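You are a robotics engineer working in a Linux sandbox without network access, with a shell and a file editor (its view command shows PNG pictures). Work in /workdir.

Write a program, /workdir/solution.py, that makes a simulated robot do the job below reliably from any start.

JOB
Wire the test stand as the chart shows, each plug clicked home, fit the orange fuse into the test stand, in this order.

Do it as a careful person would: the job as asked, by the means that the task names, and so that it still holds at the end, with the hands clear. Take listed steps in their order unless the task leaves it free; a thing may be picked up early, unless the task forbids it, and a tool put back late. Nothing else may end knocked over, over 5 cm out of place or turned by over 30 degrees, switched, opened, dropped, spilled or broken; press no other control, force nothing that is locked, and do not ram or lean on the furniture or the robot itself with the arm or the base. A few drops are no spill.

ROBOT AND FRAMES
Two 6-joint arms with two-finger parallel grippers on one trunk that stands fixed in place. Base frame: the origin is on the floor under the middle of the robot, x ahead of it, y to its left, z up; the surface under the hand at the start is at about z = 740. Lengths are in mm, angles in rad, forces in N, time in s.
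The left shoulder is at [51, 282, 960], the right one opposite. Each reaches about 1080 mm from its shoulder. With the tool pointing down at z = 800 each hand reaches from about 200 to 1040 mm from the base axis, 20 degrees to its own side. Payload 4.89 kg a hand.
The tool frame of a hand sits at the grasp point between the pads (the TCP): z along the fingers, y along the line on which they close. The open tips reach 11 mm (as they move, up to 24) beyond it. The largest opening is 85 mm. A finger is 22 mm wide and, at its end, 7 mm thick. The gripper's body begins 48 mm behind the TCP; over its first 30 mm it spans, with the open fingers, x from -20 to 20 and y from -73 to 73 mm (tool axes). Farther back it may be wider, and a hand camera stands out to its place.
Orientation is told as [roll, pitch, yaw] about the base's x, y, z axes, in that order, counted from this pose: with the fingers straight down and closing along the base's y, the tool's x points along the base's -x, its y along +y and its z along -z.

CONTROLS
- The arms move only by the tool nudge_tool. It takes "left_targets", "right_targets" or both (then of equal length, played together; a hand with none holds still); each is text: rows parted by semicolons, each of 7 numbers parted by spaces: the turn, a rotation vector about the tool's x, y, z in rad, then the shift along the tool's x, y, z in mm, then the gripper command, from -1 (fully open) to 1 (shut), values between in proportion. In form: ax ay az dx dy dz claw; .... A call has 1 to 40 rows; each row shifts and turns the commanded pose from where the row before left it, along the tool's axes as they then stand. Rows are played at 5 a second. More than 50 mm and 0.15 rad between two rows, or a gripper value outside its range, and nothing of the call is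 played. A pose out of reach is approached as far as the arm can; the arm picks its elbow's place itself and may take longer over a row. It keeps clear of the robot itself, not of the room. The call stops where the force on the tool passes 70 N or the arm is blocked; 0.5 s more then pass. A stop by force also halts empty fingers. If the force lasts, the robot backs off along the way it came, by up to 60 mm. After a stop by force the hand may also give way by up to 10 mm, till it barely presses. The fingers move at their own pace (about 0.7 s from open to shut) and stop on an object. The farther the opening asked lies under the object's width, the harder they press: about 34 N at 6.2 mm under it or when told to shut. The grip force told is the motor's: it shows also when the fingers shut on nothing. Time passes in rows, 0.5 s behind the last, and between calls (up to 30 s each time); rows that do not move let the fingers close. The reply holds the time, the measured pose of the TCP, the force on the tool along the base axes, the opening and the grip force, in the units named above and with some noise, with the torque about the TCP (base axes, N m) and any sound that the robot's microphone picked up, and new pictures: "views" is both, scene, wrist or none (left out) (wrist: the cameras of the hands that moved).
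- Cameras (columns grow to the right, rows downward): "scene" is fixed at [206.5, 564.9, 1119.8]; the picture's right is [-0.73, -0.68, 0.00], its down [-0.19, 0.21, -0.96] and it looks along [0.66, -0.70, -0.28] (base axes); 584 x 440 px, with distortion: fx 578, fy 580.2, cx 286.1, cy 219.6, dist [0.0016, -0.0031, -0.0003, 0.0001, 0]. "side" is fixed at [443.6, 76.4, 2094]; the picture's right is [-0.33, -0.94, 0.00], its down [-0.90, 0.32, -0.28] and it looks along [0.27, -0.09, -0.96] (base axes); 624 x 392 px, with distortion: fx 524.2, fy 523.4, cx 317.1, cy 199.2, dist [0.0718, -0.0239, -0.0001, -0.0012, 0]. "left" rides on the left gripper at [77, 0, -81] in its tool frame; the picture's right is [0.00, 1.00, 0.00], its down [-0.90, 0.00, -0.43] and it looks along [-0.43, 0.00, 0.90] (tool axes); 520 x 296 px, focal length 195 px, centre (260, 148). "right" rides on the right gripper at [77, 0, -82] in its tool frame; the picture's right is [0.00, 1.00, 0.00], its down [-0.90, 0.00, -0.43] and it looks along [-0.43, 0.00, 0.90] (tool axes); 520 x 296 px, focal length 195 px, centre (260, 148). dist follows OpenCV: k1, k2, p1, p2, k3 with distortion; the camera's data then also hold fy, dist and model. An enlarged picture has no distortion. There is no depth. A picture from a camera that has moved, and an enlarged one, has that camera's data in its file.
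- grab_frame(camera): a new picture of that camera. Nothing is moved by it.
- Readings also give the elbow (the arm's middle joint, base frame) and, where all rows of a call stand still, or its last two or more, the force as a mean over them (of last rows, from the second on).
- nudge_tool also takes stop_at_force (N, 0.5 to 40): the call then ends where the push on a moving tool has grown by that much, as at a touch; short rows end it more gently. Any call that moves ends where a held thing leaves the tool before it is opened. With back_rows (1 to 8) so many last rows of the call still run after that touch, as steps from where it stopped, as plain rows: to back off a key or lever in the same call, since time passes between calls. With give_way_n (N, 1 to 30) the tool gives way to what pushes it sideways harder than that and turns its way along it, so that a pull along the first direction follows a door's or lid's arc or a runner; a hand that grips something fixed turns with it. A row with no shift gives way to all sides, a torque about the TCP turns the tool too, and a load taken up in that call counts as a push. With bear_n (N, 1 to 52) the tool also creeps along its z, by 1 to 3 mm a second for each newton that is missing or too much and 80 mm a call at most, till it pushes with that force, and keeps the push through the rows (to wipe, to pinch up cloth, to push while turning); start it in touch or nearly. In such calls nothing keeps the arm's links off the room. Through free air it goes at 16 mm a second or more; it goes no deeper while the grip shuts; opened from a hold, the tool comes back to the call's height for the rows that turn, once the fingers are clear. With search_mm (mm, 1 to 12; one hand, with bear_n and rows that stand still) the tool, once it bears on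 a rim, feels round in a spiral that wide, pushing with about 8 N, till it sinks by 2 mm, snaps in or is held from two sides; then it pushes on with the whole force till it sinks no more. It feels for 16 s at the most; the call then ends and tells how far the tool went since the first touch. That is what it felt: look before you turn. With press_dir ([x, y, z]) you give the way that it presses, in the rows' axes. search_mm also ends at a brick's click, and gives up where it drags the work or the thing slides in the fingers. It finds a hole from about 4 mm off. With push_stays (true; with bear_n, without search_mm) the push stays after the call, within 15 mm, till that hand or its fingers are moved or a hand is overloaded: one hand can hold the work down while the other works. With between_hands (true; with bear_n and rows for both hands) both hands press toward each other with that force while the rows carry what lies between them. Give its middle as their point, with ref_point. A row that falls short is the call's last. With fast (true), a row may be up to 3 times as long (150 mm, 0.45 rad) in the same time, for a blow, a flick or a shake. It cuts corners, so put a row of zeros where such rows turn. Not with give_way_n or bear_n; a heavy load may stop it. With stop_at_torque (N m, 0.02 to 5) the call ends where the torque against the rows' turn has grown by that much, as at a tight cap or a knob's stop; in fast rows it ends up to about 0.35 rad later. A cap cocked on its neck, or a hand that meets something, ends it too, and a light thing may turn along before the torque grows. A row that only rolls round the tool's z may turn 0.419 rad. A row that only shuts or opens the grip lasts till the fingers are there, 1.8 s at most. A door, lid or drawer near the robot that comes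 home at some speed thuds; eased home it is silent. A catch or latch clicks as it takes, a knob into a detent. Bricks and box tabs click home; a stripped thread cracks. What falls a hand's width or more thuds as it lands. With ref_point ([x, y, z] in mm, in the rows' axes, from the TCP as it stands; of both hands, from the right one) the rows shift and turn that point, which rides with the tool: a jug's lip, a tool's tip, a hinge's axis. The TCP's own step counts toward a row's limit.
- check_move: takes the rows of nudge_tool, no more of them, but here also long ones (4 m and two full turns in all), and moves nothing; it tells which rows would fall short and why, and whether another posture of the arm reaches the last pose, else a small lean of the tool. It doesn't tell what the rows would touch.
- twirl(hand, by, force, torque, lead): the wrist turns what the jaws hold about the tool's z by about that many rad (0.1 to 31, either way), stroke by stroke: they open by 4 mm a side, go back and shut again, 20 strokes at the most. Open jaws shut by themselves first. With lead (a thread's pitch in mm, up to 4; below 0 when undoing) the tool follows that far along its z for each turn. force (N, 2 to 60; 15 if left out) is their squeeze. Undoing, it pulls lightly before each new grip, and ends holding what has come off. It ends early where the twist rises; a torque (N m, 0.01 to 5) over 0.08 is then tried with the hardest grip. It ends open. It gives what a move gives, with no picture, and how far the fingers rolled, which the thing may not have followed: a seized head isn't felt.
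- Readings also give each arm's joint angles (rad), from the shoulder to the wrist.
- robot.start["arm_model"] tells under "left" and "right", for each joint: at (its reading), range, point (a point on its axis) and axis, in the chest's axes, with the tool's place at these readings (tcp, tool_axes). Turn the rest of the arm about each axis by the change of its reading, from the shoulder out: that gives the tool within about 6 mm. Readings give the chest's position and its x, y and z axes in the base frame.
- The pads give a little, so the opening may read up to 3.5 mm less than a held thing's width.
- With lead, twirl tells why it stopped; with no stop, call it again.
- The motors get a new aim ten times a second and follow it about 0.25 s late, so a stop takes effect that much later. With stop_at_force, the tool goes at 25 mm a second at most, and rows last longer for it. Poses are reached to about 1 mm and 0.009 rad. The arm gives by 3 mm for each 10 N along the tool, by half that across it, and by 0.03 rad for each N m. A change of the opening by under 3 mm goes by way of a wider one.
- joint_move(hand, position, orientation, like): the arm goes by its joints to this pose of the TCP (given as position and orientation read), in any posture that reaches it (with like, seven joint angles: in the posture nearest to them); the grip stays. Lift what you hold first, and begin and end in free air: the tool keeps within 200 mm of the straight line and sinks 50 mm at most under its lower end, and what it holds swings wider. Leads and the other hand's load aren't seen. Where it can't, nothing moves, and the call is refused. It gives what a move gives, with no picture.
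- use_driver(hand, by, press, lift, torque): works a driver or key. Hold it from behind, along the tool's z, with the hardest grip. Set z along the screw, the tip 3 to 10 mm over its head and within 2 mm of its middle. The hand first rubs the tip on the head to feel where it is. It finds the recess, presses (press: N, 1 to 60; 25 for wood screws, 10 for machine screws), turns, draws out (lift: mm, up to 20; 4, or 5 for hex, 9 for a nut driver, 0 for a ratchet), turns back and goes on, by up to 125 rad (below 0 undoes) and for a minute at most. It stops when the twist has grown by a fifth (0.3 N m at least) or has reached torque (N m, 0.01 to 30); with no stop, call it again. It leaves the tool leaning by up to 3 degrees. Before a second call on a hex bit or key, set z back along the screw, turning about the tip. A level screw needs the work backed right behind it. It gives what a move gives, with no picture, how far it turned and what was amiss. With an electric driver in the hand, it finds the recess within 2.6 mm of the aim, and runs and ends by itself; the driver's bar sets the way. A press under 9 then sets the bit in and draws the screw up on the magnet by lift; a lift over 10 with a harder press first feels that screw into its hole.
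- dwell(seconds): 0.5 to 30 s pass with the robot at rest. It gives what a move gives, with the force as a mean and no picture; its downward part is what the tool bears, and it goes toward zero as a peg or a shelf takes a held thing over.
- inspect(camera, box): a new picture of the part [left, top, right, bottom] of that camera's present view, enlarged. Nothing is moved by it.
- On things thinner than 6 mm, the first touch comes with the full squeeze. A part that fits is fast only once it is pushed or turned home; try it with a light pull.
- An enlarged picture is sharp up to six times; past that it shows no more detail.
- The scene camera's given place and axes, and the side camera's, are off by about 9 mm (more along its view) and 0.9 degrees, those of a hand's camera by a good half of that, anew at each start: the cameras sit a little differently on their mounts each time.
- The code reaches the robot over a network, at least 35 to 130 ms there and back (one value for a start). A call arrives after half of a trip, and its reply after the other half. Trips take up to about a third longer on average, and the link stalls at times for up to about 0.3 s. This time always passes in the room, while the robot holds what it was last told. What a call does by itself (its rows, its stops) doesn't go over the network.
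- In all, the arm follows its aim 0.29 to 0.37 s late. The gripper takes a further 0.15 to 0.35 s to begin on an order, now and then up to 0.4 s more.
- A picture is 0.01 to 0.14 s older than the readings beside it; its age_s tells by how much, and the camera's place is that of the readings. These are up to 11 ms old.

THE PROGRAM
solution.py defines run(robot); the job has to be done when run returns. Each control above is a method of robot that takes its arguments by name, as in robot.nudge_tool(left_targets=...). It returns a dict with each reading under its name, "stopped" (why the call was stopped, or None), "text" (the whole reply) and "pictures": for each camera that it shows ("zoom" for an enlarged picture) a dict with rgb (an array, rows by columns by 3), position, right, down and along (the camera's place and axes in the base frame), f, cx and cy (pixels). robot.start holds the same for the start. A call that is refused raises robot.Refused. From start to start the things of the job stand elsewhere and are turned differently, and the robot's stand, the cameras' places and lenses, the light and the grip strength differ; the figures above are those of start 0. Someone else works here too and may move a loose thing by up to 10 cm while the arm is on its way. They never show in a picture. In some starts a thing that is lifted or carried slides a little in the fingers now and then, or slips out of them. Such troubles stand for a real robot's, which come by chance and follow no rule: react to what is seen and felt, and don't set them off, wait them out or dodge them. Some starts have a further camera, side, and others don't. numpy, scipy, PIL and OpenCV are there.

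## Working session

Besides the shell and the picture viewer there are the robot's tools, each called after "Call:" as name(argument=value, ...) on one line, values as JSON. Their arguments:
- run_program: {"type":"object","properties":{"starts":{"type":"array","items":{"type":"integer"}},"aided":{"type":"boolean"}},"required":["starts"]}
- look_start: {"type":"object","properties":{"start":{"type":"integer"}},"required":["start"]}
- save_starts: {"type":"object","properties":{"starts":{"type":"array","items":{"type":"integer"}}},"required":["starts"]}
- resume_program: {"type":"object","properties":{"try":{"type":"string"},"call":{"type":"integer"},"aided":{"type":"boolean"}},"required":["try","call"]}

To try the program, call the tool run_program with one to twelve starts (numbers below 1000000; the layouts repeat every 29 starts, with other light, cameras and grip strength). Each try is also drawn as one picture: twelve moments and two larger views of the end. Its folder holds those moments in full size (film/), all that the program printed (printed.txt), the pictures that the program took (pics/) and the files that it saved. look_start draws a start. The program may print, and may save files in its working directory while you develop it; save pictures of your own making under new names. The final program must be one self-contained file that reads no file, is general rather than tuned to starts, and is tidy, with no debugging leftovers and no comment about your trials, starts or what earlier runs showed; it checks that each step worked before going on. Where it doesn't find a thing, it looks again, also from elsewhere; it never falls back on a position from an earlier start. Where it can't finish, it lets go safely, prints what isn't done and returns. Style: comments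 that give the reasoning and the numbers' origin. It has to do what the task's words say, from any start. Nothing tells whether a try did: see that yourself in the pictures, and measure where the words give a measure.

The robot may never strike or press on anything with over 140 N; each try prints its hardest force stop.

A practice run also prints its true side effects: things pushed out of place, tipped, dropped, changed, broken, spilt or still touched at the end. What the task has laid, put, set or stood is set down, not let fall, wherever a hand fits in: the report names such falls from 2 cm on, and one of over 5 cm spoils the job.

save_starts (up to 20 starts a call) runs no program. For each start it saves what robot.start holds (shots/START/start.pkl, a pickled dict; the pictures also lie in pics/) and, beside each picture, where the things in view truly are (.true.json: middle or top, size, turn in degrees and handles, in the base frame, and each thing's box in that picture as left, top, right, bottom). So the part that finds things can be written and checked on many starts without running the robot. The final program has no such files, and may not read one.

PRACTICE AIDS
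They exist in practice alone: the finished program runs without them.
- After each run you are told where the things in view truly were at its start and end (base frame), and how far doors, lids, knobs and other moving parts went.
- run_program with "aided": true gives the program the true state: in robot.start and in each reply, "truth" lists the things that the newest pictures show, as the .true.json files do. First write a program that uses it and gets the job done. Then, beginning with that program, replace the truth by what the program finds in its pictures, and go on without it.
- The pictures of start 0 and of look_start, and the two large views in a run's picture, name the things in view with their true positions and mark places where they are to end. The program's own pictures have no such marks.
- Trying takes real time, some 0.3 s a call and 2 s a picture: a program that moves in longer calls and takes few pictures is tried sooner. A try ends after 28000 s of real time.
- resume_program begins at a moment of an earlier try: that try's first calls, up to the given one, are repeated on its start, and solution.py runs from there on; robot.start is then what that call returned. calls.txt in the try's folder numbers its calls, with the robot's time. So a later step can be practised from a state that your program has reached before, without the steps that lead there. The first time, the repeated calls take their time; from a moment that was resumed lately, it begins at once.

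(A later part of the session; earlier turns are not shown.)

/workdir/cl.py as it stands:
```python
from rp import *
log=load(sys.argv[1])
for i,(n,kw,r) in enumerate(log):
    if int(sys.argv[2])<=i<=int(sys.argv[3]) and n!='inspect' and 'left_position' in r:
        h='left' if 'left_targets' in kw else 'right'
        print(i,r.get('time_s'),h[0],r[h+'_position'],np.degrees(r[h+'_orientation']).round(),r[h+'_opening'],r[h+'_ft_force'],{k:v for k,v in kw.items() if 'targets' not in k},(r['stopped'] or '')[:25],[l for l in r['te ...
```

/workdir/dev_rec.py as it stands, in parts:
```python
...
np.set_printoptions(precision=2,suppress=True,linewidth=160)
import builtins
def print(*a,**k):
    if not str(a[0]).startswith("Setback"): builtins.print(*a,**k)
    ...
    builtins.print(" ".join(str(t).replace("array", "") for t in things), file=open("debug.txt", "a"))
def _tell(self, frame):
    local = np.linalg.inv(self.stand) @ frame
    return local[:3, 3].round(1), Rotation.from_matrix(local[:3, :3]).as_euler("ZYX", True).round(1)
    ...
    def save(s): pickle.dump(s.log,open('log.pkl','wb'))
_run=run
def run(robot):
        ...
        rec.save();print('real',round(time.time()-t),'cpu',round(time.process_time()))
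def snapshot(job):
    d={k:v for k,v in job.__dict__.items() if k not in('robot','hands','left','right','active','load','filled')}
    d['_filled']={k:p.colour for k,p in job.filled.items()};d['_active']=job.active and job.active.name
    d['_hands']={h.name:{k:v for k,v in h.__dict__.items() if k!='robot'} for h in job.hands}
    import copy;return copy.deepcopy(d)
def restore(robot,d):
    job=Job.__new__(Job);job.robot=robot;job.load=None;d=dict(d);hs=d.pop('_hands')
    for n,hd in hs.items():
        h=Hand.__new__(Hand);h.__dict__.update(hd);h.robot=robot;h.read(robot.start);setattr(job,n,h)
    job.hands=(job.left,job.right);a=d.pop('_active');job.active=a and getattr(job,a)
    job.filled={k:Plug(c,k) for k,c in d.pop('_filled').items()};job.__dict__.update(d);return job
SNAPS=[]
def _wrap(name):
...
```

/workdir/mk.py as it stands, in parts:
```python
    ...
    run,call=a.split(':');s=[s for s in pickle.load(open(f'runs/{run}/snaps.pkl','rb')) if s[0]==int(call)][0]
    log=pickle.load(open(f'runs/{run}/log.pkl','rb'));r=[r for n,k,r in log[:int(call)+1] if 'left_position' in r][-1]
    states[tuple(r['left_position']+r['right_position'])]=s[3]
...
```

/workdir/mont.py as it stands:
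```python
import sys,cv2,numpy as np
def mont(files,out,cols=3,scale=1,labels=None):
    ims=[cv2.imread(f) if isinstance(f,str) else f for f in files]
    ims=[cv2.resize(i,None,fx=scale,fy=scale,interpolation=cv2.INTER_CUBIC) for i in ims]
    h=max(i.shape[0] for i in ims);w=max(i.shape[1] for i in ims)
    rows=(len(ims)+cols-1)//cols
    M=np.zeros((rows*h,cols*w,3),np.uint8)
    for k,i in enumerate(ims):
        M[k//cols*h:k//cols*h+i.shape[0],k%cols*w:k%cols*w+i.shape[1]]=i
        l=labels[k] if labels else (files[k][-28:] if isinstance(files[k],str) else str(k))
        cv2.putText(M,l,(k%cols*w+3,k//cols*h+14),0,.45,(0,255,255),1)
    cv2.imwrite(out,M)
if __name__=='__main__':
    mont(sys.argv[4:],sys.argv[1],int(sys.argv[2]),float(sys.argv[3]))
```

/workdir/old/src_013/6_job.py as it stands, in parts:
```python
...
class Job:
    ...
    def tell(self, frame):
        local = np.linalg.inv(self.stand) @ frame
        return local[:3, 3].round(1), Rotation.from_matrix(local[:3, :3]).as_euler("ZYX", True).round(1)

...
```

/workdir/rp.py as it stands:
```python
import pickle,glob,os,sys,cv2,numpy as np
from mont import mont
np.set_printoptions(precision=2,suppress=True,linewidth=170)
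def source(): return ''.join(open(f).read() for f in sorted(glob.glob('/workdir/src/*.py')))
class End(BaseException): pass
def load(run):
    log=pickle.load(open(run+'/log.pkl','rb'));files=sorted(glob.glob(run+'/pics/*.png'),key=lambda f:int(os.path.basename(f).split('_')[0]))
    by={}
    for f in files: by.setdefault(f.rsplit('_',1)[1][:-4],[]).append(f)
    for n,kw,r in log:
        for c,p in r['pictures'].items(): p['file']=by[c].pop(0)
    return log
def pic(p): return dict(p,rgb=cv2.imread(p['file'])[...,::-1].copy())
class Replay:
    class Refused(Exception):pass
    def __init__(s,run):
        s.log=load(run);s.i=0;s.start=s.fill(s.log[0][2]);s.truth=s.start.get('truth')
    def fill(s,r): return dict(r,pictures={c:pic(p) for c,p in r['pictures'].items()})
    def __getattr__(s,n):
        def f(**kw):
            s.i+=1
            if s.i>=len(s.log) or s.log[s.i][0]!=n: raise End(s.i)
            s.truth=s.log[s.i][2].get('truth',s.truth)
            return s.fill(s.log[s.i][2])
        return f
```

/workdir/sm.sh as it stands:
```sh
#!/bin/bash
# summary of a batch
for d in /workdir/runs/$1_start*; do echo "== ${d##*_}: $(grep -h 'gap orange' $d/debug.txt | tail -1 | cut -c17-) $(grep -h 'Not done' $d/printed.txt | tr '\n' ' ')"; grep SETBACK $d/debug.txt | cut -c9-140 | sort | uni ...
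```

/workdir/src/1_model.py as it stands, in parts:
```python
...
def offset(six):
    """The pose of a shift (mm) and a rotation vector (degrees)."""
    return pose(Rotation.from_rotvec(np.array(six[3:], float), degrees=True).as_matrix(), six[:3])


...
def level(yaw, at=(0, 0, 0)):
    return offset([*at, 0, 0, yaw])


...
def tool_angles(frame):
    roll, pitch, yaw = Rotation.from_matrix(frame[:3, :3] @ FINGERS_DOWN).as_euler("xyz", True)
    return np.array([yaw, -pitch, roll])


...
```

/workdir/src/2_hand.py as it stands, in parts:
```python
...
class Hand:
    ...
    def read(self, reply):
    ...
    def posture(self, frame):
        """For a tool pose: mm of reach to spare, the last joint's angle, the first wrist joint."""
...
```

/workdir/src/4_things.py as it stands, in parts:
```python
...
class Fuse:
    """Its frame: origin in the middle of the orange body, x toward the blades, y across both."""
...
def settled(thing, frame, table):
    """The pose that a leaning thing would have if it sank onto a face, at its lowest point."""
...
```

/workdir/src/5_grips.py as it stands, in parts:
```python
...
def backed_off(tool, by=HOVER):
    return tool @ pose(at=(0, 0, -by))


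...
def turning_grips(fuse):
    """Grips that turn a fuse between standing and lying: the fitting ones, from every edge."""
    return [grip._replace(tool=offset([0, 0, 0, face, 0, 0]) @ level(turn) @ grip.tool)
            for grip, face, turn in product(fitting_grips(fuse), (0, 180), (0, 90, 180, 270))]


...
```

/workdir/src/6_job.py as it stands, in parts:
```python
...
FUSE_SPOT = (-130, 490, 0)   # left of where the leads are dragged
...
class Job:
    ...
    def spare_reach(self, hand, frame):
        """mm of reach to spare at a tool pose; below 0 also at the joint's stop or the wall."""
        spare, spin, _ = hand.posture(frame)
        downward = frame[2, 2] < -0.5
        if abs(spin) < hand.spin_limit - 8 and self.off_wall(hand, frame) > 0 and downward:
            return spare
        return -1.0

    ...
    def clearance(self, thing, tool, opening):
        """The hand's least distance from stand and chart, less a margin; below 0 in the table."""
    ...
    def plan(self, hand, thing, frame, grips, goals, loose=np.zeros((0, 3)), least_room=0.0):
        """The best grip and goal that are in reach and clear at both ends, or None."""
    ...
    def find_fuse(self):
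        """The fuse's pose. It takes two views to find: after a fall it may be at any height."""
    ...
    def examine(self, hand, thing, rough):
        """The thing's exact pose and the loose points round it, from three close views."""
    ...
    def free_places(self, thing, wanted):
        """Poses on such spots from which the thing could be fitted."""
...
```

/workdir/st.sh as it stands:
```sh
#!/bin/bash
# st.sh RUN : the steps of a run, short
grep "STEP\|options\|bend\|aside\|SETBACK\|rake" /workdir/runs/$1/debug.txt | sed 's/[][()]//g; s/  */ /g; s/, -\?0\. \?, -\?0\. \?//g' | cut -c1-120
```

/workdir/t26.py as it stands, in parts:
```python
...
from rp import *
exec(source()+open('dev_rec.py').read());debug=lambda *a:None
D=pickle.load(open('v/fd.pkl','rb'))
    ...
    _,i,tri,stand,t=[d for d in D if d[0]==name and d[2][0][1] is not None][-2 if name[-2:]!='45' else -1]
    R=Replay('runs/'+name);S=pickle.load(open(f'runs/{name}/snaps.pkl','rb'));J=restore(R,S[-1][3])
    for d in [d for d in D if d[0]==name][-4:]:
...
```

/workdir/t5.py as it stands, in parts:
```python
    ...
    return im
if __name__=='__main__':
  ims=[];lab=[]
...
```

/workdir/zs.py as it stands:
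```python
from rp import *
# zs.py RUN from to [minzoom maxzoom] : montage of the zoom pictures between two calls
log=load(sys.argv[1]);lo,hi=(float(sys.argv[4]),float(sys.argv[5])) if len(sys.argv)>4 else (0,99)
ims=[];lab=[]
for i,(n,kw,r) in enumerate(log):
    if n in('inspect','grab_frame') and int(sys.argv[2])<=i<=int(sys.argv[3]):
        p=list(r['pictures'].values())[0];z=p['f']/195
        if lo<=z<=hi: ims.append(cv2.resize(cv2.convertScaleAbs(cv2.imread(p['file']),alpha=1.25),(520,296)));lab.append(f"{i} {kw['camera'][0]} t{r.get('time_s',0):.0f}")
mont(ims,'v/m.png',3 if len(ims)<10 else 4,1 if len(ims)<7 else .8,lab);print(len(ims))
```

Call:
run_program(starts=[110,104,112,113,114,115,116,117,118,119,120,121], aided=true)

```text
start 110: the program ran to its end; ended at 838 s after 385 calls; force stops 0; side effects: none; picture: runs/030_start110/film.png
truly, at the start (base frame, mm): red patch lead middle [780.0, -47.0, 743.0]; red patch plug middle [735.0, 52.0, 746.0], turned 14.0 degrees; red patch plug middle [774.0, 62.0, 747.0], turned -159.0 degrees; blue patch lead middle [778.0, 112.0, 743.0]; blue patch plug middle [735.0, 214.0, 746.0], turned -178.0 degrees; blue patch plug middle [774.0, 223.0, 746.0], turned -168.0 degrees; yellow patch lead middle [828.0, -353.0, 743.0]; yellow patch plug middle [750.0, -278.0, 746.0], turned 38.0 degrees; yellow patch plug middle [783.0, -255.0, 746.0], turned -146.0 degrees; test stand middle [904.0, -76.0, 790.0], turned -88.0 degrees; fuse board middle [866.0, 252.0, 748.0], turned -94.0 degrees; orange fuse middle [910.0, 201.0, 750.0], turned 147.0 degrees
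truly, at the end (base frame, mm): red patch lead middle [730.0, 10.0, 767.0]; red patch plug middle [829.0, -72.0, 782.0], turned 86.0 degrees; red patch plug middle [825.0, 81.0, 782.0], turned 103.0 degrees; blue patch lead middle [724.0, -72.0, 773.0]; blue patch plug middle [833.0, -114.0, 782.0], turned -92.0 degrees; blue patch plug middle [830.0, -17.0, 782.0], turned 93.0 degrees; yellow patch lead middle [729.0, -187.0, 763.0]; yellow patch plug middle [832.0, -156.0, 782.0], turned -79.0 degrees; yellow patch plug middle [834.0, -216.0, 782.0], turned 91.0 degrees; test stand middle [904.0, -76.0, 790.0], turned -88.0 degrees
real 1030 cpu 52

start 104: the program ran to its end; ended at 710 s after 343 calls; force stops 0; side effects: none; picture: runs/030_start104/film.png
truly, at the start (base frame, mm): red patch lead middle [755.0, -213.0, 744.0]; red patch plug middle [715.0, -111.0, 746.0], turned -170.0 degrees; red patch plug middle [754.0, -103.0, 746.0], turned -169.0 degrees; blue patch lead middle [743.0, 133.0, 743.0]; blue patch plug middle [727.0, 243.0, 746.0], turned 4.0 degrees; blue patch plug middle [767.0, 241.0, 746.0], turned 176.0 degrees; yellow patch lead middle [734.0, -393.0, 743.0]; yellow patch plug middle [733.0, -284.0, 746.0], turned -14.0 degrees; yellow patch plug middle [803.0, -300.0, 746.0], turned 154.0 degrees; test stand middle [890.0, -121.0, 790.0], turned -89.0 degrees; orange fuse middle [723.0, 299.0, 745.0], turned 128.0 degrees
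truly, at the end (base frame, mm): red patch lead middle [714.0, -40.0, 763.0]; red patch plug middle [813.0, 38.0, 782.0], turned 54.0 degrees; red patch plug middle [815.0, -116.0, 782.0], turned 85.0 degrees; blue patch lead middle [711.0, -111.0, 768.0]; blue patch plug middle [818.0, -158.0, 782.0], turned 104.0 degrees; blue patch plug middle [817.0, -60.0, 782.0], turned 92.0 degrees; yellow patch lead middle [712.0, -227.0, 762.0]; yellow patch plug middle [816.0, -200.0, 782.0], turned -86.0 degrees; yellow patch plug middle [817.0, -260.0, 781.0], turned 77.0 degrees; test stand middle [890.0, -121.0, 790.0], turned -89.0 degrees
real 909 cpu 36

start 112: the program ran to its end; ended at 1272 s after 607 calls; force stops 0; side effects: none; picture: runs/030_start112/film.png
truly, at the start (base frame, mm): red patch lead middle [796.0, -49.0, 743.0]; red patch plug middle [731.0, 42.0, 746.0], turned 26.0 degrees; red patch plug middle [792.0, 62.0, 746.0], turned -166.0 degrees; blue patch lead middle [767.0, 140.0, 744.0]; blue patch plug middle [754.0, 252.0, 746.0], turned -1.0 degrees; blue patch plug middle [794.0, 249.0, 746.0], turned 176.0 degrees; yellow patch lead middle [765.0, -341.0, 743.0]; yellow patch plug middle [762.0, -233.0, 746.0], turned 149.0 degrees; yellow patch plug middle [801.0, -239.0, 746.0], turned 163.0 degrees; test stand middle [904.0, -82.0, 790.0], turned -89.0 degrees
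truly, at the end (base frame, mm): red patch lead middle [727.0, -2.0, 766.0]; red patch plug middle [829.0, -77.0, 782.0], turned -92.0 degrees; red patch plug middle [825.0, 76.0, 782.0], turned -83.0 degrees; blue patch lead middle [724.0, -73.0, 769.0]; blue patch plug middle [833.0, -119.0, 782.0], turned 95.0 degrees; blue patch plug middle [829.0, -21.0, 782.0], turned 92.0 degrees; yellow patch lead middle [728.0, -191.0, 763.0]; yellow patch plug middle [832.0, -161.0, 782.0], turned 113.0 degrees; yellow patch plug middle [833.0, -221.0, 782.0], turned 89.0 degrees; test stand middle [904.0, -82.0, 790.0], turned -89.0 degrees; orange fuse middle [755.0, 449.0, 755.0], turned -155.0 degrees
Not done: the orange fuse is not fitted.
real 1453 cpu 102

start 113: the program ran to its end; ended at 678 s after 322 calls; force stops 0; side effects: none; picture: runs/030_start113/film.png
truly, at the start (base frame, mm): red patch lead middle [790.0, -185.0, 743.0]; red patch plug middle [726.0, -97.0, 746.0], turned 27.0 degrees; red patch plug middle [762.0, -79.0, 746.0], turned -157.0 degrees; blue patch lead middle [777.0, 155.0, 743.0]; blue patch plug middle [712.0, 244.0, 746.0], turned -155.0 degrees; blue patch plug middle [747.0, 262.0, 746.0], turned -152.0 degrees; yellow patch lead middle [796.0, -394.0, 743.0]; yellow patch plug middle [742.0, -300.0, 746.0], turned 20.0 degrees; yellow patch plug middle [780.0, -287.0, 746.0], turned -162.0 degrees; test stand middle [900.0, -55.0, 790.0], turned -86.0 degrees
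truly, at the end (base frame, mm): red patch lead middle [720.0, 16.0, 762.0]; red patch plug middle [815.0, 99.0, 782.0], turned -72.0 degrees; red patch plug middle [826.0, -54.0, 782.0], turned 90.0 degrees; blue patch lead middle [721.0, -53.0, 769.0]; blue patch plug middle [830.0, -96.0, 782.0], turned 99.0 degrees; blue patch plug middle [824.0, 1.0, 782.0], turned 95.0 degrees; yellow patch lead middle [730.0, -173.0, 762.0]; yellow patch plug middle [832.0, -138.0, 782.0], turned -82.0 degrees; yellow patch plug middle [837.0, -198.0, 782.0], turned 91.0 degrees; test stand middle [901.0, -55.0, 790.0], turned -86.0 degrees
real 878 cpu 32

start 114: the program ran to its end; ended at 795 s after 357 calls; force stops 0; side effects: none; picture: runs/030_start114/film.png
truly, at the start (base frame, mm): red patch lead middle [777.0, -212.0, 743.0]; red patch plug middle [740.0, -107.0, 746.0], turned -178.0 degrees; red patch plug middle [780.0, -104.0, 746.0], turned 20.0 degrees; blue patch lead middle [779.0, 117.0, 743.0]; blue patch plug middle [752.0, 224.0, 746.0], turned 5.0 degrees; blue patch plug middle [792.0, 226.0, 746.0], turned -178.0 degrees; yellow patch lead middle [713.0, -354.0, 743.0]; yellow patch plug middle [706.0, -245.0, 746.0], turned 3.0 degrees; yellow patch plug middle [745.0, -251.0, 746.0], turned -6.0 degrees; test stand middle [900.0, -31.0, 790.0], turned -94.0 degrees
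truly, at the end (base frame, mm): red patch lead middle [733.0, 65.0, 762.0]; red patch plug middle [839.0, 134.0, 782.0], turned -56.0 degrees; red patch plug middle [827.0, -20.0, 782.0], turned 85.0 degrees; blue patch lead middle [724.0, -5.0, 766.0]; blue patch plug middle [826.0, -62.0, 782.0], turned -102.0 degrees; blue patch plug middle [833.0, 36.0, 782.0], turned 87.0 degrees; yellow patch lead middle [714.0, -123.0, 763.0]; yellow patch plug middle [820.0, -103.0, 782.0], turned -77.0 degrees; yellow patch plug middle [816.0, -163.0, 782.0], turned 84.0 degrees; test stand middle [900.0, -31.0, 790.0], turned -94.0 degrees
real 1038 cpu 40

start 115: the program ran to its end; ended at 623 s after 298 calls; force stops 0; side effects: none; picture: runs/030_start115/film.png
truly, at the start (base frame, mm): red patch lead middle [742.0, -37.0, 743.0]; red patch plug middle [742.0, 72.0, 746.0], turned 165.0 degrees; red patch plug middle [782.0, 65.0, 746.0], turned -6.0 degrees; blue patch lead middle [769.0, 206.0, 743.0]; blue patch plug middle [715.0, 302.0, 746.0], turned 24.0 degrees; blue patch plug middle [753.0, 315.0, 746.0], turned -163.0 degrees; yellow patch lead middle [730.0, -333.0, 743.0]; yellow patch plug middle [710.0, -226.0, 746.0], turned 157.0 degrees; yellow patch plug middle [750.0, -226.0, 746.0], turned 172.0 degrees; test stand middle [885.0, 14.0, 790.0], turned -91.0 degrees; orange fuse middle [839.0, 403.0, 745.0], turned 81.0 degrees
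truly, at the end (base frame, mm): red patch lead middle [712.0, 100.0, 762.0]; red patch plug middle [813.0, 175.0, 782.0], turned 90.0 degrees; red patch plug middle [811.0, 21.0, 782.0], turned 85.0 degrees; blue patch lead middle [708.0, 28.0, 767.0]; blue patch plug middle [813.0, -21.0, 782.0], turned -105.0 degrees; blue patch plug middle [814.0, 77.0, 782.0], turned 91.0 degrees; yellow patch lead middle [705.0, -89.0, 763.0]; yellow patch plug middle [810.0, -63.0, 782.0], turned 73.0 degrees; yellow patch plug middle [809.0, -123.0, 782.0], turned 90.0 degrees; test stand middle [885.0, 14.0, 790.0], turned -91.0 degrees
real 829 cpu 32

start 116: the program ran to its end; ended at 630 s after 301 calls; force stops 0; side effects: none; picture: runs/030_start116/film.png
truly, at the start (base frame, mm): red patch lead middle [750.0, -165.0, 743.0]; red patch plug middle [764.0, -57.0, 746.0], turned 158.0 degrees; red patch plug middle [802.0, -69.0, 746.0], turned -13.0 degrees; blue patch lead middle [791.0, 89.0, 743.0]; blue patch plug middle [747.0, 190.0, 746.0], turned 18.0 degrees; blue patch plug middle [786.0, 199.0, 746.0], turned -169.0 degrees; yellow patch lead middle [817.0, -361.0, 743.0]; yellow patch plug middle [765.0, -266.0, 746.0], turned 180.0 degrees; yellow patch plug middle [803.0, -253.0, 746.0], turned -171.0 degrees; test stand middle [916.0, -76.0, 790.0], turned -90.0 degrees; orange fuse middle [863.0, 244.0, 753.0], turned 174.0 degrees; fuse board middle [868.0, 284.0, 748.0], turned -87.0 degrees
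truly, at the end (base frame, mm): red patch lead middle [741.0, 7.0, 762.0]; red patch plug middle [841.0, 84.0, 782.0], turned 22.0 degrees; red patch plug middle [842.0, -70.0, 782.0], turned 87.0 degrees; blue patch lead middle [738.0, -65.0, 766.0]; blue patch plug middle [844.0, -112.0, 782.0], turned -93.0 degrees; blue patch plug middle [844.0, -14.0, 782.0], turned 91.0 degrees; yellow patch lead middle [738.0, -181.0, 763.0]; yellow patch plug middle [842.0, -154.0, 782.0], turned 107.0 degrees; yellow patch plug middle [842.0, -214.0, 782.0], turned 83.0 degrees; test stand middle [916.0, -76.0, 790.0], turned -90.0 degrees
real 815 cpu 31

start 117: the program ran to its end; ended at 809 s after 378 calls; force stops 0; side effects: none; picture: runs/030_start117/film.png
truly, at the start (base frame, mm): red patch lead middle [806.0, -51.0, 743.0]; red patch plug middle [760.0, 47.0, 746.0], turned -164.0 degrees; red patch plug middle [798.0, 59.0, 746.0], turned -161.0 degrees; blue patch lead middle [796.0, 168.0, 743.0]; blue patch plug middle [768.0, 275.0, 746.0], turned 6.0 degrees; blue patch plug middle [808.0, 278.0, 746.0], turned -177.0 degrees; yellow patch lead middle [796.0, -405.0, 743.0]; yellow patch plug middle [762.0, -301.0, 746.0], turned 166.0 degrees; yellow patch plug middle [801.0, -296.0, 746.0], turned 180.0 degrees; test stand middle [896.0, -35.0, 790.0], turned -91.0 degrees; orange fuse middle [859.0, 344.0, 745.0], turned 125.0 degrees
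truly, at the end (base frame, mm): red patch lead middle [735.0, 56.0, 766.0]; red patch plug middle [821.0, -27.0, 782.0], turned 88.0 degrees; red patch plug middle [824.0, 127.0, 782.0], turned 88.0 degrees; blue patch lead middle [718.0, -19.0, 766.0]; blue patch plug middle [822.0, -69.0, 782.0], turned -96.0 degrees; blue patch plug middle [825.0, 29.0, 782.0], turned 90.0 degrees; yellow patch lead middle [715.0, -138.0, 763.0]; yellow patch plug middle [820.0, -111.0, 782.0], turned 77.0 degrees; yellow patch plug middle [819.0, -171.0, 782.0], turned 91.0 degrees; test stand middle [896.0, -34.0, 790.0], turned -91.0 degrees
real 1017 cpu 41

start 118: the program ran to its end; ended at 712 s after 347 calls; force stops 0; side effects: none; picture: runs/030_start118/film.png
truly, at the start (base frame, mm): red patch lead middle [718.0, -61.0, 743.0]; red patch plug middle [730.0, 47.0, 746.0], turned 159.0 degrees; red patch plug middle [768.0, 35.0, 746.0], turned -12.0 degrees; blue patch lead middle [762.0, 134.0, 743.0]; blue patch plug middle [731.0, 240.0, 746.0], turned 26.0 degrees; blue patch plug middle [771.0, 244.0, 746.0], turned -177.0 degrees; yellow patch lead middle [728.0, -356.0, 743.0]; yellow patch plug middle [718.0, -248.0, 746.0], turned 152.0 degrees; yellow patch plug middle [758.0, -252.0, 746.0], turned 166.0 degrees; test stand middle [903.0, -88.0, 790.0], turned -92.0 degrees; orange fuse middle [683.0, 205.0, 745.0], turned -78.0 degrees
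truly, at the end (base frame, mm): red patch lead middle [731.0, 0.0, 762.0]; red patch plug middle [834.0, 74.0, 782.0], turned -87.0 degrees; red patch plug middle [829.0, -79.0, 782.0], turned 95.0 degrees; blue patch lead middle [725.0, -70.0, 768.0]; blue patch plug middle [830.0, -121.0, 782.0], turned -96.0 degrees; blue patch plug middle [833.0, -23.0, 782.0], turned 89.0 degrees; yellow patch lead middle [721.0, -187.0, 762.0]; yellow patch plug middle [826.0, -163.0, 782.0], turned -59.0 degrees; yellow patch plug middle [824.0, -223.0, 782.0], turned 85.0 degrees; test stand middle [903.0, -88.0, 790.0], turned -92.0 degrees
real 880 cpu 38

start 119: the program ran to its end; ended at 766 s after 343 calls; force stops 0; side effects: none; picture: runs/030_start119/film.png
truly, at the start (base frame, mm): red patch lead middle [744.0, -224.0, 743.0]; red patch plug middle [736.0, -115.0, 746.0], turned -3.0 degrees; red patch plug middle [776.0, -120.0, 746.0], turned 170.0 degrees; blue patch lead middle [824.0, 53.0, 743.0]; blue patch plug middle [778.0, 153.0, 746.0], turned -166.0 degrees; blue patch plug middle [817.0, 164.0, 746.0], turned -163.0 degrees; yellow patch lead middle [811.0, -432.0, 743.0]; yellow patch plug middle [733.0, -356.0, 746.0], turned 38.0 degrees; yellow patch plug middle [766.0, -333.0, 746.0], turned -147.0 degrees; test stand middle [916.0, -163.0, 790.0], turned -91.0 degrees
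truly, at the end (base frame, mm): red patch lead middle [769.0, -95.0, 765.0]; red patch plug middle [841.0, -155.0, 782.0], turned -90.0 degrees; red patch plug middle [843.0, -1.0, 782.0], turned 8.0 degrees; blue patch lead middle [752.0, -168.0, 777.0]; blue patch plug middle [844.0, -99.0, 782.0], turned -91.0 degrees; blue patch plug middle [842.0, -197.0, 782.0], turned -91.0 degrees; yellow patch lead middle [734.0, -264.0, 763.0]; yellow patch plug middle [839.0, -239.0, 782.0], turned 81.0 degrees; yellow patch plug middle [838.0, -299.0, 782.0], turned 88.0 degrees; test stand middle [915.0, -162.0, 790.0], turned -91.0 degrees
real 951 cpu 36

start 120: the program ran to its end; ended at 637 s after 295 calls; force stops 0; side effects: none; picture: runs/030_start120/film.png
truly, at the start (base frame, mm): red patch lead middle [729.0, -109.0, 743.0]; red patch plug middle [742.0, -1.0, 746.0], turned 158.0 degrees; red patch plug middle [780.0, -13.0, 746.0], turned -13.0 degrees; blue patch lead middle [803.0, 244.0, 743.0]; blue patch plug middle [750.0, 341.0, 746.0], turned 24.0 degrees; blue patch plug middle [788.0, 353.0, 746.0], turned -164.0 degrees; yellow patch lead middle [722.0, -307.0, 743.0]; yellow patch plug middle [748.0, -202.0, 746.0], turned 137.0 degrees; yellow patch plug middle [784.0, -218.0, 746.0], turned 147.0 degrees; test stand middle [901.0, -35.0, 790.0], turned -92.0 degrees; orange fuse middle [741.0, 50.0, 745.0], turned 96.0 degrees
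truly, at the end (base frame, mm): red patch lead middle [730.0, 56.0, 761.0]; red patch plug middle [833.0, 128.0, 781.0], turned -77.0 degrees; red patch plug middle [827.0, -26.0, 782.0], turned 82.0 degrees; blue patch lead middle [723.0, -16.0, 767.0]; blue patch plug middle [828.0, -68.0, 782.0], turned 108.0 degrees; blue patch plug middle [831.0, 30.0, 782.0], turned 90.0 degrees; yellow patch lead middle [718.0, -132.0, 763.0]; yellow patch plug middle [824.0, -110.0, 782.0], turned 78.0 degrees; yellow patch plug middle [821.0, -170.0, 782.0], turned 87.0 degrees; test stand middle [901.0, -35.0, 790.0], turned -92.0 degrees
real 789 cpu 29

start 121: the program ran to its end; ended at 618 s after 298 calls; force stops 0; side effects: none; picture: runs/030_start121/film.png
truly, at the start (base frame, mm): red patch lead middle [696.0, -30.0, 743.0]; red patch plug middle [720.0, 77.0, 746.0], turned 153.0 degrees; red patch plug middle [756.0, 61.0, 746.0], turned -18.0 degrees; blue patch lead middle [730.0, 246.0, 743.0]; blue patch plug middle [776.0, 346.0, 746.0], turned -30.0 degrees; blue patch plug middle [809.0, 323.0, 746.0], turned 143.0 degrees; yellow patch lead middle [781.0, -284.0, 743.0]; yellow patch plug middle [747.0, -181.0, 746.0], turned 165.0 degrees; yellow patch plug middle [786.0, -176.0, 746.0], turned 180.0 degrees; test stand middle [904.0, 8.0, 790.0], turned -95.0 degrees
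truly, at the end (base frame, mm): red patch lead middle [738.0, 108.0, 762.0]; red patch plug middle [844.0, 174.0, 782.0], turned 85.0 degrees; red patch plug middle [831.0, 21.0, 782.0], turned 80.0 degrees; blue patch lead middle [728.0, 36.0, 767.0]; blue patch plug middle [829.0, -21.0, 782.0], turned -111.0 degrees; blue patch plug middle [838.0, 76.0, 782.0], turned 86.0 degrees; yellow patch lead middle [717.0, -81.0, 762.0]; yellow patch plug middle [823.0, -63.0, 782.0], turned -83.0 degrees; yellow patch plug middle [818.0, -123.0, 782.0], turned 83.0 degrees; test stand middle [904.0, 8.0, 790.0], turned -95.0 degrees
real 849 cpu 31
```

```bash
cd /workdir; ./sm.sh 030; ./st.sh 030_start112 | cut -c1-150 | sed -n '/fit_fuse/,$p' | head -70
```

```text
== start104: [-1.01  0.77 -0.  ] 1.0 [ 0.  -0.8  0.4] 
      1 the orange fuse did not snap home
== start110: [-0.44 -0.15  0.  ] 1.0 [-0.5  0.4  0.8] 
      2 the orange fuse has moved
== start112:  Not done: the orange fuse is not fitted. 
      1 the orange fuse slipped out of the fingers
     15 the right arm was stopped: out of reach
== start113: [-0.5   0.36  0.  ] 1.0 [ 0.6 -1.1  1.2] 
      1 the orange fuse did not snap home
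== start114: [-0.6   0.46  0.  ] 1.0 [-0.6  0.6  0.1] 
== start115: [ 0.02 -0.18  0.  ] 1.0 [-0.   1.2  0.2] 
== start116: [-1.01  0.74 -0.  ] 0.98 [-0.2 -0.8  0.7] 
== start117: [-0.48 -0.16 -0.  ] 1.0 [-1.8  1.1  0.9] 
      2 the orange fuse slipped out of the fingers
== start118: [-0.38  0.41  0.  ] 1.0 [-0.6 -1.1  1.3] 
      1 the orange fuse slipped out of the fingers
== start119: [ 0.08 -0.41  0.  ] 1.0 [-0.7  1.1  0.8] 
      1 the blue lead caught on something
== start120: [-0.22 -0.59  0.  ] 1.0 [0.1 1.4 0.7] 
== start121: [-0.79 -0.18  0.  ] 1.0 [1.  0.8 1.2] 
STEP 291 fit_fuse
SETBACK the right arm was stopped: out of reach
STEP 312 fit_fuse
SETBACK the right arm was stopped: out of reach
STEP 333 fit_fuse
SETBACK the right arm was stopped: out of reach
STEP 354 fit_fuse
SETBACK the right arm was stopped: out of reach
STEP 375 fit_fuse
SETBACK the right arm was stopped: out of reach
STEP 396 fit_fuse
SETBACK the right arm was stopped: out of reach
STEP 417 fit_fuse
SETBACK the right arm was stopped: out of reach
STEP 438 fit_fuse
SETBACK the right arm was stopped: out of reach
STEP 459 fit_fuse
SETBACK the right arm was stopped: out of reach
STEP 480 fit_fuse
SETBACK the right arm was stopped: out of reach
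STEP 501 fit_fuse
SETBACK the right arm was stopped: out of reach
STEP 522 fit_fuse
SETBACK the right arm was stopped: out of reach
STEP 543 fit_fuse
SETBACK the right arm was stopped: out of reach
STEP 564 fit_fuse
SETBACK the right arm was stopped: out of reach
STEP 585 fit_fuse
SETBACK the right arm was stopped: out of reach
```

```bash
cd /workdir; head -22 runs/030_start112/debug.txt | cut -c1-170; echo ...; grep -A8 "STEP 291" runs/030_start112/debug.txt | cut -c1-170; python3 cl.py runs/030_start112 50 66 | cut -c1-150; python3 cl.py runs/030_start112 291 313 | cut -c1-150; python3 - <<'E'
from rp import *
log=load('runs/030_start112')
n,kw,r=log[312]
print([l[:400] for l in r['text'].splitlines() if 'reach' in l])
E
python3 zs.py runs/030_start112 291 312
```

```text
wall -556.0
STEP 28 clear_fuse
examine orange fuse (([-23.2, 164.3,   6.1]), ([-131.2,    1.6,    0.1])) 0.74 [1.1 1.4 0.9]
examine orange fuse (([-23.3, 164.3,   5.8]), ([-131.4,    1.6,    0. ])) 0.73 [1.1 1.3 0.6]
aside left -2.2 [135.  15.   0.] [ 3.83 -1.58 23.72] 52 (([-129.9,  495. ,    4.8]), ([180. ,   1.6,   0. ]))
hover (([-23.8, 164.4,   5.8]), ([-130.5,    1.6,    0.1])) 0.71
down [0.51 0.34 1.04] False [-1.1  1.  -0.5]
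grip 36.4 [-0.2  0.   1. ]
stopped stopped in row 2 (left hand): the held thing left the tool; the commanded pose is now the measured one 0.0 (([-130.2,  495.3,   55.5]), ([-179.8,    1.6,   -0.1])
SETBACK the orange fuse slipped out of the fingers
STEP 55 clear_fuse
examine orange fuse (([-78.8, 533.9,  15.6]), ([22.9,  1.2, 89.1])) 0.98 [0.8 0.6 0.5]
STEP 65 plug_in red
bend True False
examine red plug (([-111. ,  129.4,    6.5]), ([113.1,   0. ,  -0. ])) 0.88 [-0.1  0.1  0.5]
aside right 3.4 [ 0. 15.  0.] [-3.99  0.   20.64] 26 (([-130.2,  -24. ,    6.5]), ([-0.,  0.,  0.]))
hover (([-111.7,  130.1,    6.5]), ([113.7,   0. ,   0. ])) 0.88
down [ 0.44 -0.19 -0.  ] False [-0.7  0.3  0.4]
grip 13.0 [-0.3 -0.2  0.4]
lifted [ 1.19 -0.44  5.41] [ -0.6  -1.5 -20.7] 74.8
drawn (([-193.6,  135.7,  221.3]), ([179.7,  15.1, 180. ])) [ 0.1  1.1 -0.5] False
STEP 97 plug_in red
...
STEP 291 fit_fuse
examine orange fuse (([-77.5, 533.8,  15. ]), ([ 23.1,   1.4, -90.4])) 0.97 [ 0.9  0.6 -0.1]
examine orange fuse (([-77.6, 533.6,  15. ]), ([ 22.9,   1.4, -90.4])) 0.97 [ 0.9  0.3 -0.1]
SETBACK the right arm was stopped: out of reach
STEP 312 fit_fuse
examine orange fuse (([-77.7, 533.7,  15.2]), ([23.1,  1. , 88.9])) 0.94 [0.8 0.4 0.1]
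examine orange fuse (([-77.6, 533.8,  15.4]), ([22.9,  1.3, 89.1])) 0.97 [0.9 0.5 0.2]
SETBACK the right arm was stopped: out of reach
STEP 333 fit_fuse
50 101.1 l [812.9, 78.5, 768.5] [ -0. -15.   6.] 52.5 [-1.1, 1.0, -0.5] {'stop_at_force': 5}  
51 103.3 l [812.8, 78.6, 768.8] [ -0. -15.   6.] 36.4 [-0.2, 0.0, 1.0] {}  
52 109.1 l [697.8, 409.8, 819.7] [  1. -16. -44.] 36.4 [0.2, 0.7, -1.4] {}  
53 110.0 l [697.7, 409.7, 819.1] [  1. -16. -44.] 0.0 [-0.3, 0.1, 0.2] {} stopped in row 2 (left ha 
54 111.5 l [697.6, 409.7, 818.9] [  1. -16. -44.] 40.2 [-0.3, 0.7, 0.4] {}  
55 112.8 l [684.1, 420.3, 876.7] [  1. -16. -44.] 40.2 [1.3, 0.3, -0.3] {}  
56 116.1 l [702.4, 357.6, 980.9] [ 0. -3. -0.] 85.1 [0.3, 0.2, 0.3] {}  
58 119.0 l [702.1, 466.6, 980.6] [ 0. -3.  0.] 85.1 [0.1, -1.0, -0.8] {}  
60 122.2 l [780.5, 556.2, 891.6] [ 0. -2.  0.] 85.1 [0.3, 0.1, 0.2] {}  
62 125.1 l [702.1, 481.9, 926.3] [ -0. -24.  -0.] 85.1 [0.6, 0.5, -0.2] {}  
64 127.9 l [782.2, 407.1, 886.0] [ 0. -2.  0.] 85.1 [0.2, 0.8, -0.1] {}  
66 132.7 l [692.9, 213.9, 983.2] [-0. -2.  0.] 85.1 [-0.6, -0.1, 0.3] {}  
292 628.3 r [449.9, -299.5, 1022.1] [ 0.  0. -0.] 85.1 [0.2, 0.5, -0.6] {}  
293 632.3 l [754.7, 397.4, 981.9] [ 0. -2.  0.] 85.3 [0.3, 0.2, 0.6] {}  
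295 635.1 l [749.9, 506.5, 981.4] [-0. -2.  0.] 85.3 [0.6, -1.0, -0.4] {}  
297 638.0 l [781.4, 521.9, 888.6] [-0. -2. -0.] 85.3 [0.4, 0.1, 0.0] {}  
299 640.8 l [705.7, 447.6, 923.8] [  0. -24.   0.] 85.3 [0.5, -0.3, 0.5] {}  
301 643.6 l [780.0, 373.6, 888.9] [-0. -2. -0.] 85.3 [0.8, -0.4, 0.0] {}  
303 647.8 l [703.9, 399.4, 980.5] [-0. -3.  0.] 85.3 [-0.8, 0.4, 0.3] {}  
305 651.1 l [780.9, 521.7, 885.9] [ 0. -2.  0.] 85.3 [-0.9, 0.0, -1.2] {}  
307 653.9 l [703.6, 448.5, 921.8] [ -0. -24.   0.] 85.3 [-0.1, -0.1, -0.4] {}  
309 656.7 l [781.7, 371.5, 884.9] [ 0. -2. -0.] 85.3 [0.0, 0.4, 0.0] {}  
311 661.6 l [451.6, 298.6, 1023.0] [ 0. -0.  0.] 85.3 [-0.4, -0.5, 1.0] {}  
312 666.1 r [646.8, 251.1, 941.5] [ -0. -27.  -0.] 85.1 [0.2, 0.2, 0.0] {}  
313 670.4 r [450.7, -302.8, 1017.5] [ 0. -1.  0.] 85.1 [-0.2, 0.2, 0.2] {}  
['right hand out of reach, approached as far as the arm can: row 19 (row 19: the arm would meet the other arm; short by 36.0 mm and 0.035 rad)']
10
```

View /workdir/v/m.png

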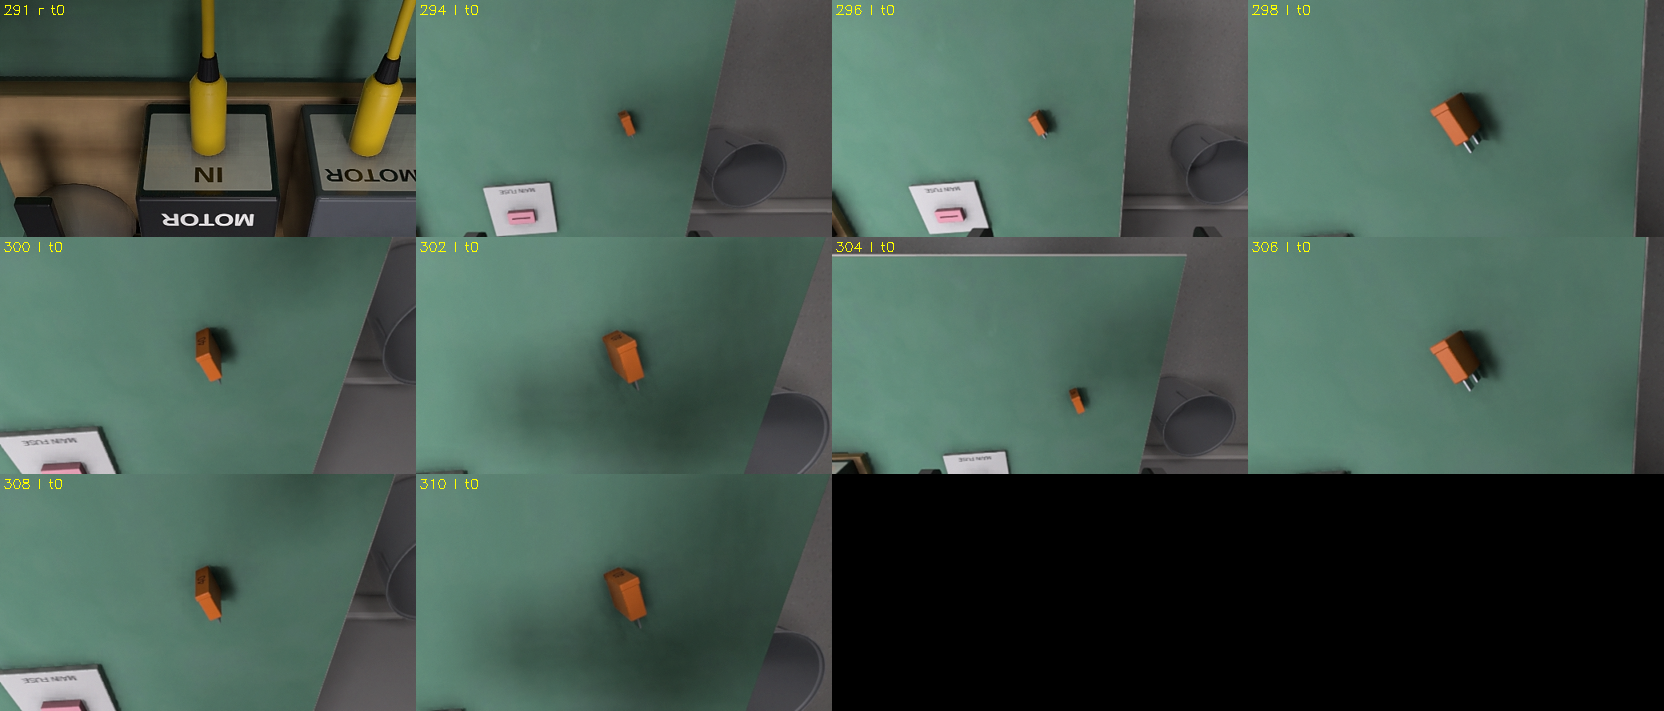

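```bash
cd /workdir; cat > t30.py <<'E'
from rp import *
exec(source()); exec(open('dev_rec.py').read().split('def _tell')[0].split('import builtins')[0])
def debug(*a): pass
import re
src=open('dev_rec.py').read()
exec(src[src.index('def _tell'):src.index('_run=run')]); exec(src[src.index('def snapshot'):src.index('SNAPS=[]')])
def at(run,call):
    S=pickle.load(open(run+'/snaps.pkl','rb'));i,name,a,d=[s for s in S if s[0]==call][0]
    R=Replay(run);R.i=i
    j=max(k for k in range(i+1) if 'left_position' in R.log[k][2] and R.log[k][0]!='inspect');R.start=R.log[j][2]
    return restore(R,d),R
if __name__=='__main__':
    job,R=at('runs/030_start112',291)
    fuse=Fuse();rough=job.find_fuse();places=job.free_places(fuse,FUSE_SPOT)
    frame,loose=job.examine(job.left,fuse,rough)
    resting=settled(fuse,frame,job.table);print(job.tell(resting),len(places),len(loose))
    hand=job.left
    for g in turning_grips(fuse):
        tool=resting@g.tool
        if tool[2,2]<-0.3 and g.opening==44:
            print(tool_angles(tool).round(),round(job.spare_reach(hand,tool)),round(job.spare_reach(hand,backed_off(tool))),round(job.clearance(fuse,tool,g.opening),1),round(hand.posture(tool)[1]),hand.spin_limit,
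              [(round(job.spare_reach(hand,p@g.tool)),round(job.clearance(fuse,p@g.tool,41),1)) for p in (places+[place @ offset([0, 0, 0, 180, 0, 0]) for place in places])[::9]])
E
python3 t30.py
```

```text
(array([-77.6, 533.6,  15.1]), array([ 22.9,   0. , -90. ])) 28 0
[-66.  52.   0.] 285 286 -inf -102 175.00021824019274 [(282, -inf), (399, -inf), (-1, -inf), (379, -inf), (-1, -inf), (-1, -inf), (-1, -inf)]
[114.  52.   0.] 117 84 -inf 129 175.00021824019274 [(-1, -inf), (-1, -inf), (-1, -inf), (-1, -inf), (376, -inf), (-1, -inf), (408, -inf)]
[-66.  48.   0.] 285 286 224.2 -100 175.00021824019274 [(278, -inf), (405, -inf), (-1, -inf), (382, -inf), (-1, -inf), (-1, -inf), (-1, -inf)]
[114.  48.   0.] 127 96 69.8 126 175.00021824019274 [(-1, -inf), (-1, -inf), (-1, -inf), (-1, -inf), (378, -inf), (-1, -inf), (416, -inf)]
[-66.  44.   0.] 284 286 211.5 -98 175.00021824019274 [(272, -inf), (411, -inf), (-1, -inf), (383, -inf), (-1, -inf), (-1, -inf), (-1, -inf)]
[114.  44.   0.] 137 108 66.5 123 175.00021824019274 [(-1, -inf), (-1, -inf), (-1, -inf), (-1, -inf), (379, -inf), (-1, -inf), (422, -inf)]
```

```bash
cd /workdir; cat > t31.py <<'E'
from t30 import *
import time
job,R=at('runs/030_start112',291)
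fuse=Fuse();rough=job.find_fuse();places=job.free_places(fuse,FUSE_SPOT)
places=places+[place @ offset([0, 0, 0, 180, 0, 0]) for place in places]
grips=turning_grips(fuse);print(len(grips))
for name,turn,h in(('side',[90,0,0],14.7),('cap',[0,-90,0],10.8)):
  for x,y,z in((-78,533,0),(-200,600,0),(-120,300,0),(-40,260,0),(40,270,0),(90,330,0),(-50,150,0),(18,180,91),(45,95,70),(100,190,16)):
    out=[];t=time.time()
    for yaw in range(0,360,30):
        frame=job.stand@level(yaw,(x,y,z+h))@offset([0,0,0,*turn])
        p=job.plan(job.left,fuse,frame,grips,places,least_room=-np.inf)
        out.append('   -' if p is None else '%4.0f'%p.score)
    print(name,(x,y,z),''.join(out),round((time.time()-t)/12,1))
E
python3 t31.py
```

```text
72
side (-78, 533, 0)    -   -   -   -   -   -   -   -   -   -   -   - 0.2
side (-200, 600, 0)    -   -   -   -   -   -   -   -   -   -   -   - 0.2
side (-120, 300, 0)    -   -   -   -   -   -   -   -   -   -   -   - 0.2
side (-40, 260, 0)    -   -   -   -   -   -   -   -   -   -   -   - 0.1
side (40, 270, 0)    -   -   -   -   -   -   -   -   -   -   -   - 0.1
side (90, 330, 0)    -   -   -   -   -   -   -   -   -   -   -   - 0.1
side (-50, 150, 0)    -   -   -   -   -   -   -   -   -   -   -   - 0.1
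side (18, 180, 91)    -   -   -   -   -   -   -   -   -   -   -   - 0.2
side (45, 95, 70)    -   -   -   -   -   -   -   -   -   -   -   - 0.1
side (100, 190, 16)    -   -   -   -   -   -   -   -   -   -   -   - 0.1
cap (-78, 533, 0)    5   5   5   5   5   2   2   2   5   5   5   5 0.0
cap (-200, 600, 0)    5   5   5   5   5   5   2   2   5   5   5   5 0.0
cap (-120, 300, 0)    5   5   5   5   2   2   2   5   5   5   5   5 0.0
cap (-40, 260, 0)    5   5   2   2   2   2   2   2   5   5   5   5 0.1
cap (40, 270, 0)    -   -   -   2   2   0   -   -   -   5   5   3 0.1
cap (90, 330, 0)    5   -   -   2   2   2   2   -   -   5   5   5 0.0
cap (-50, 150, 0)    5   5   -   -  -4   2   2   2   -   -  -1   5 0.1
cap (18, 180, 91)    -   -   -   -   -   -   -   -   -   -   -   - 0.1
cap (45, 95, 70)    -   -   -   -   -   -   -   -   -   -   -   - 0.1
cap (100, 190, 16)    -   -   -   -   -   -   -   -   -   -   -   - 0.1
```

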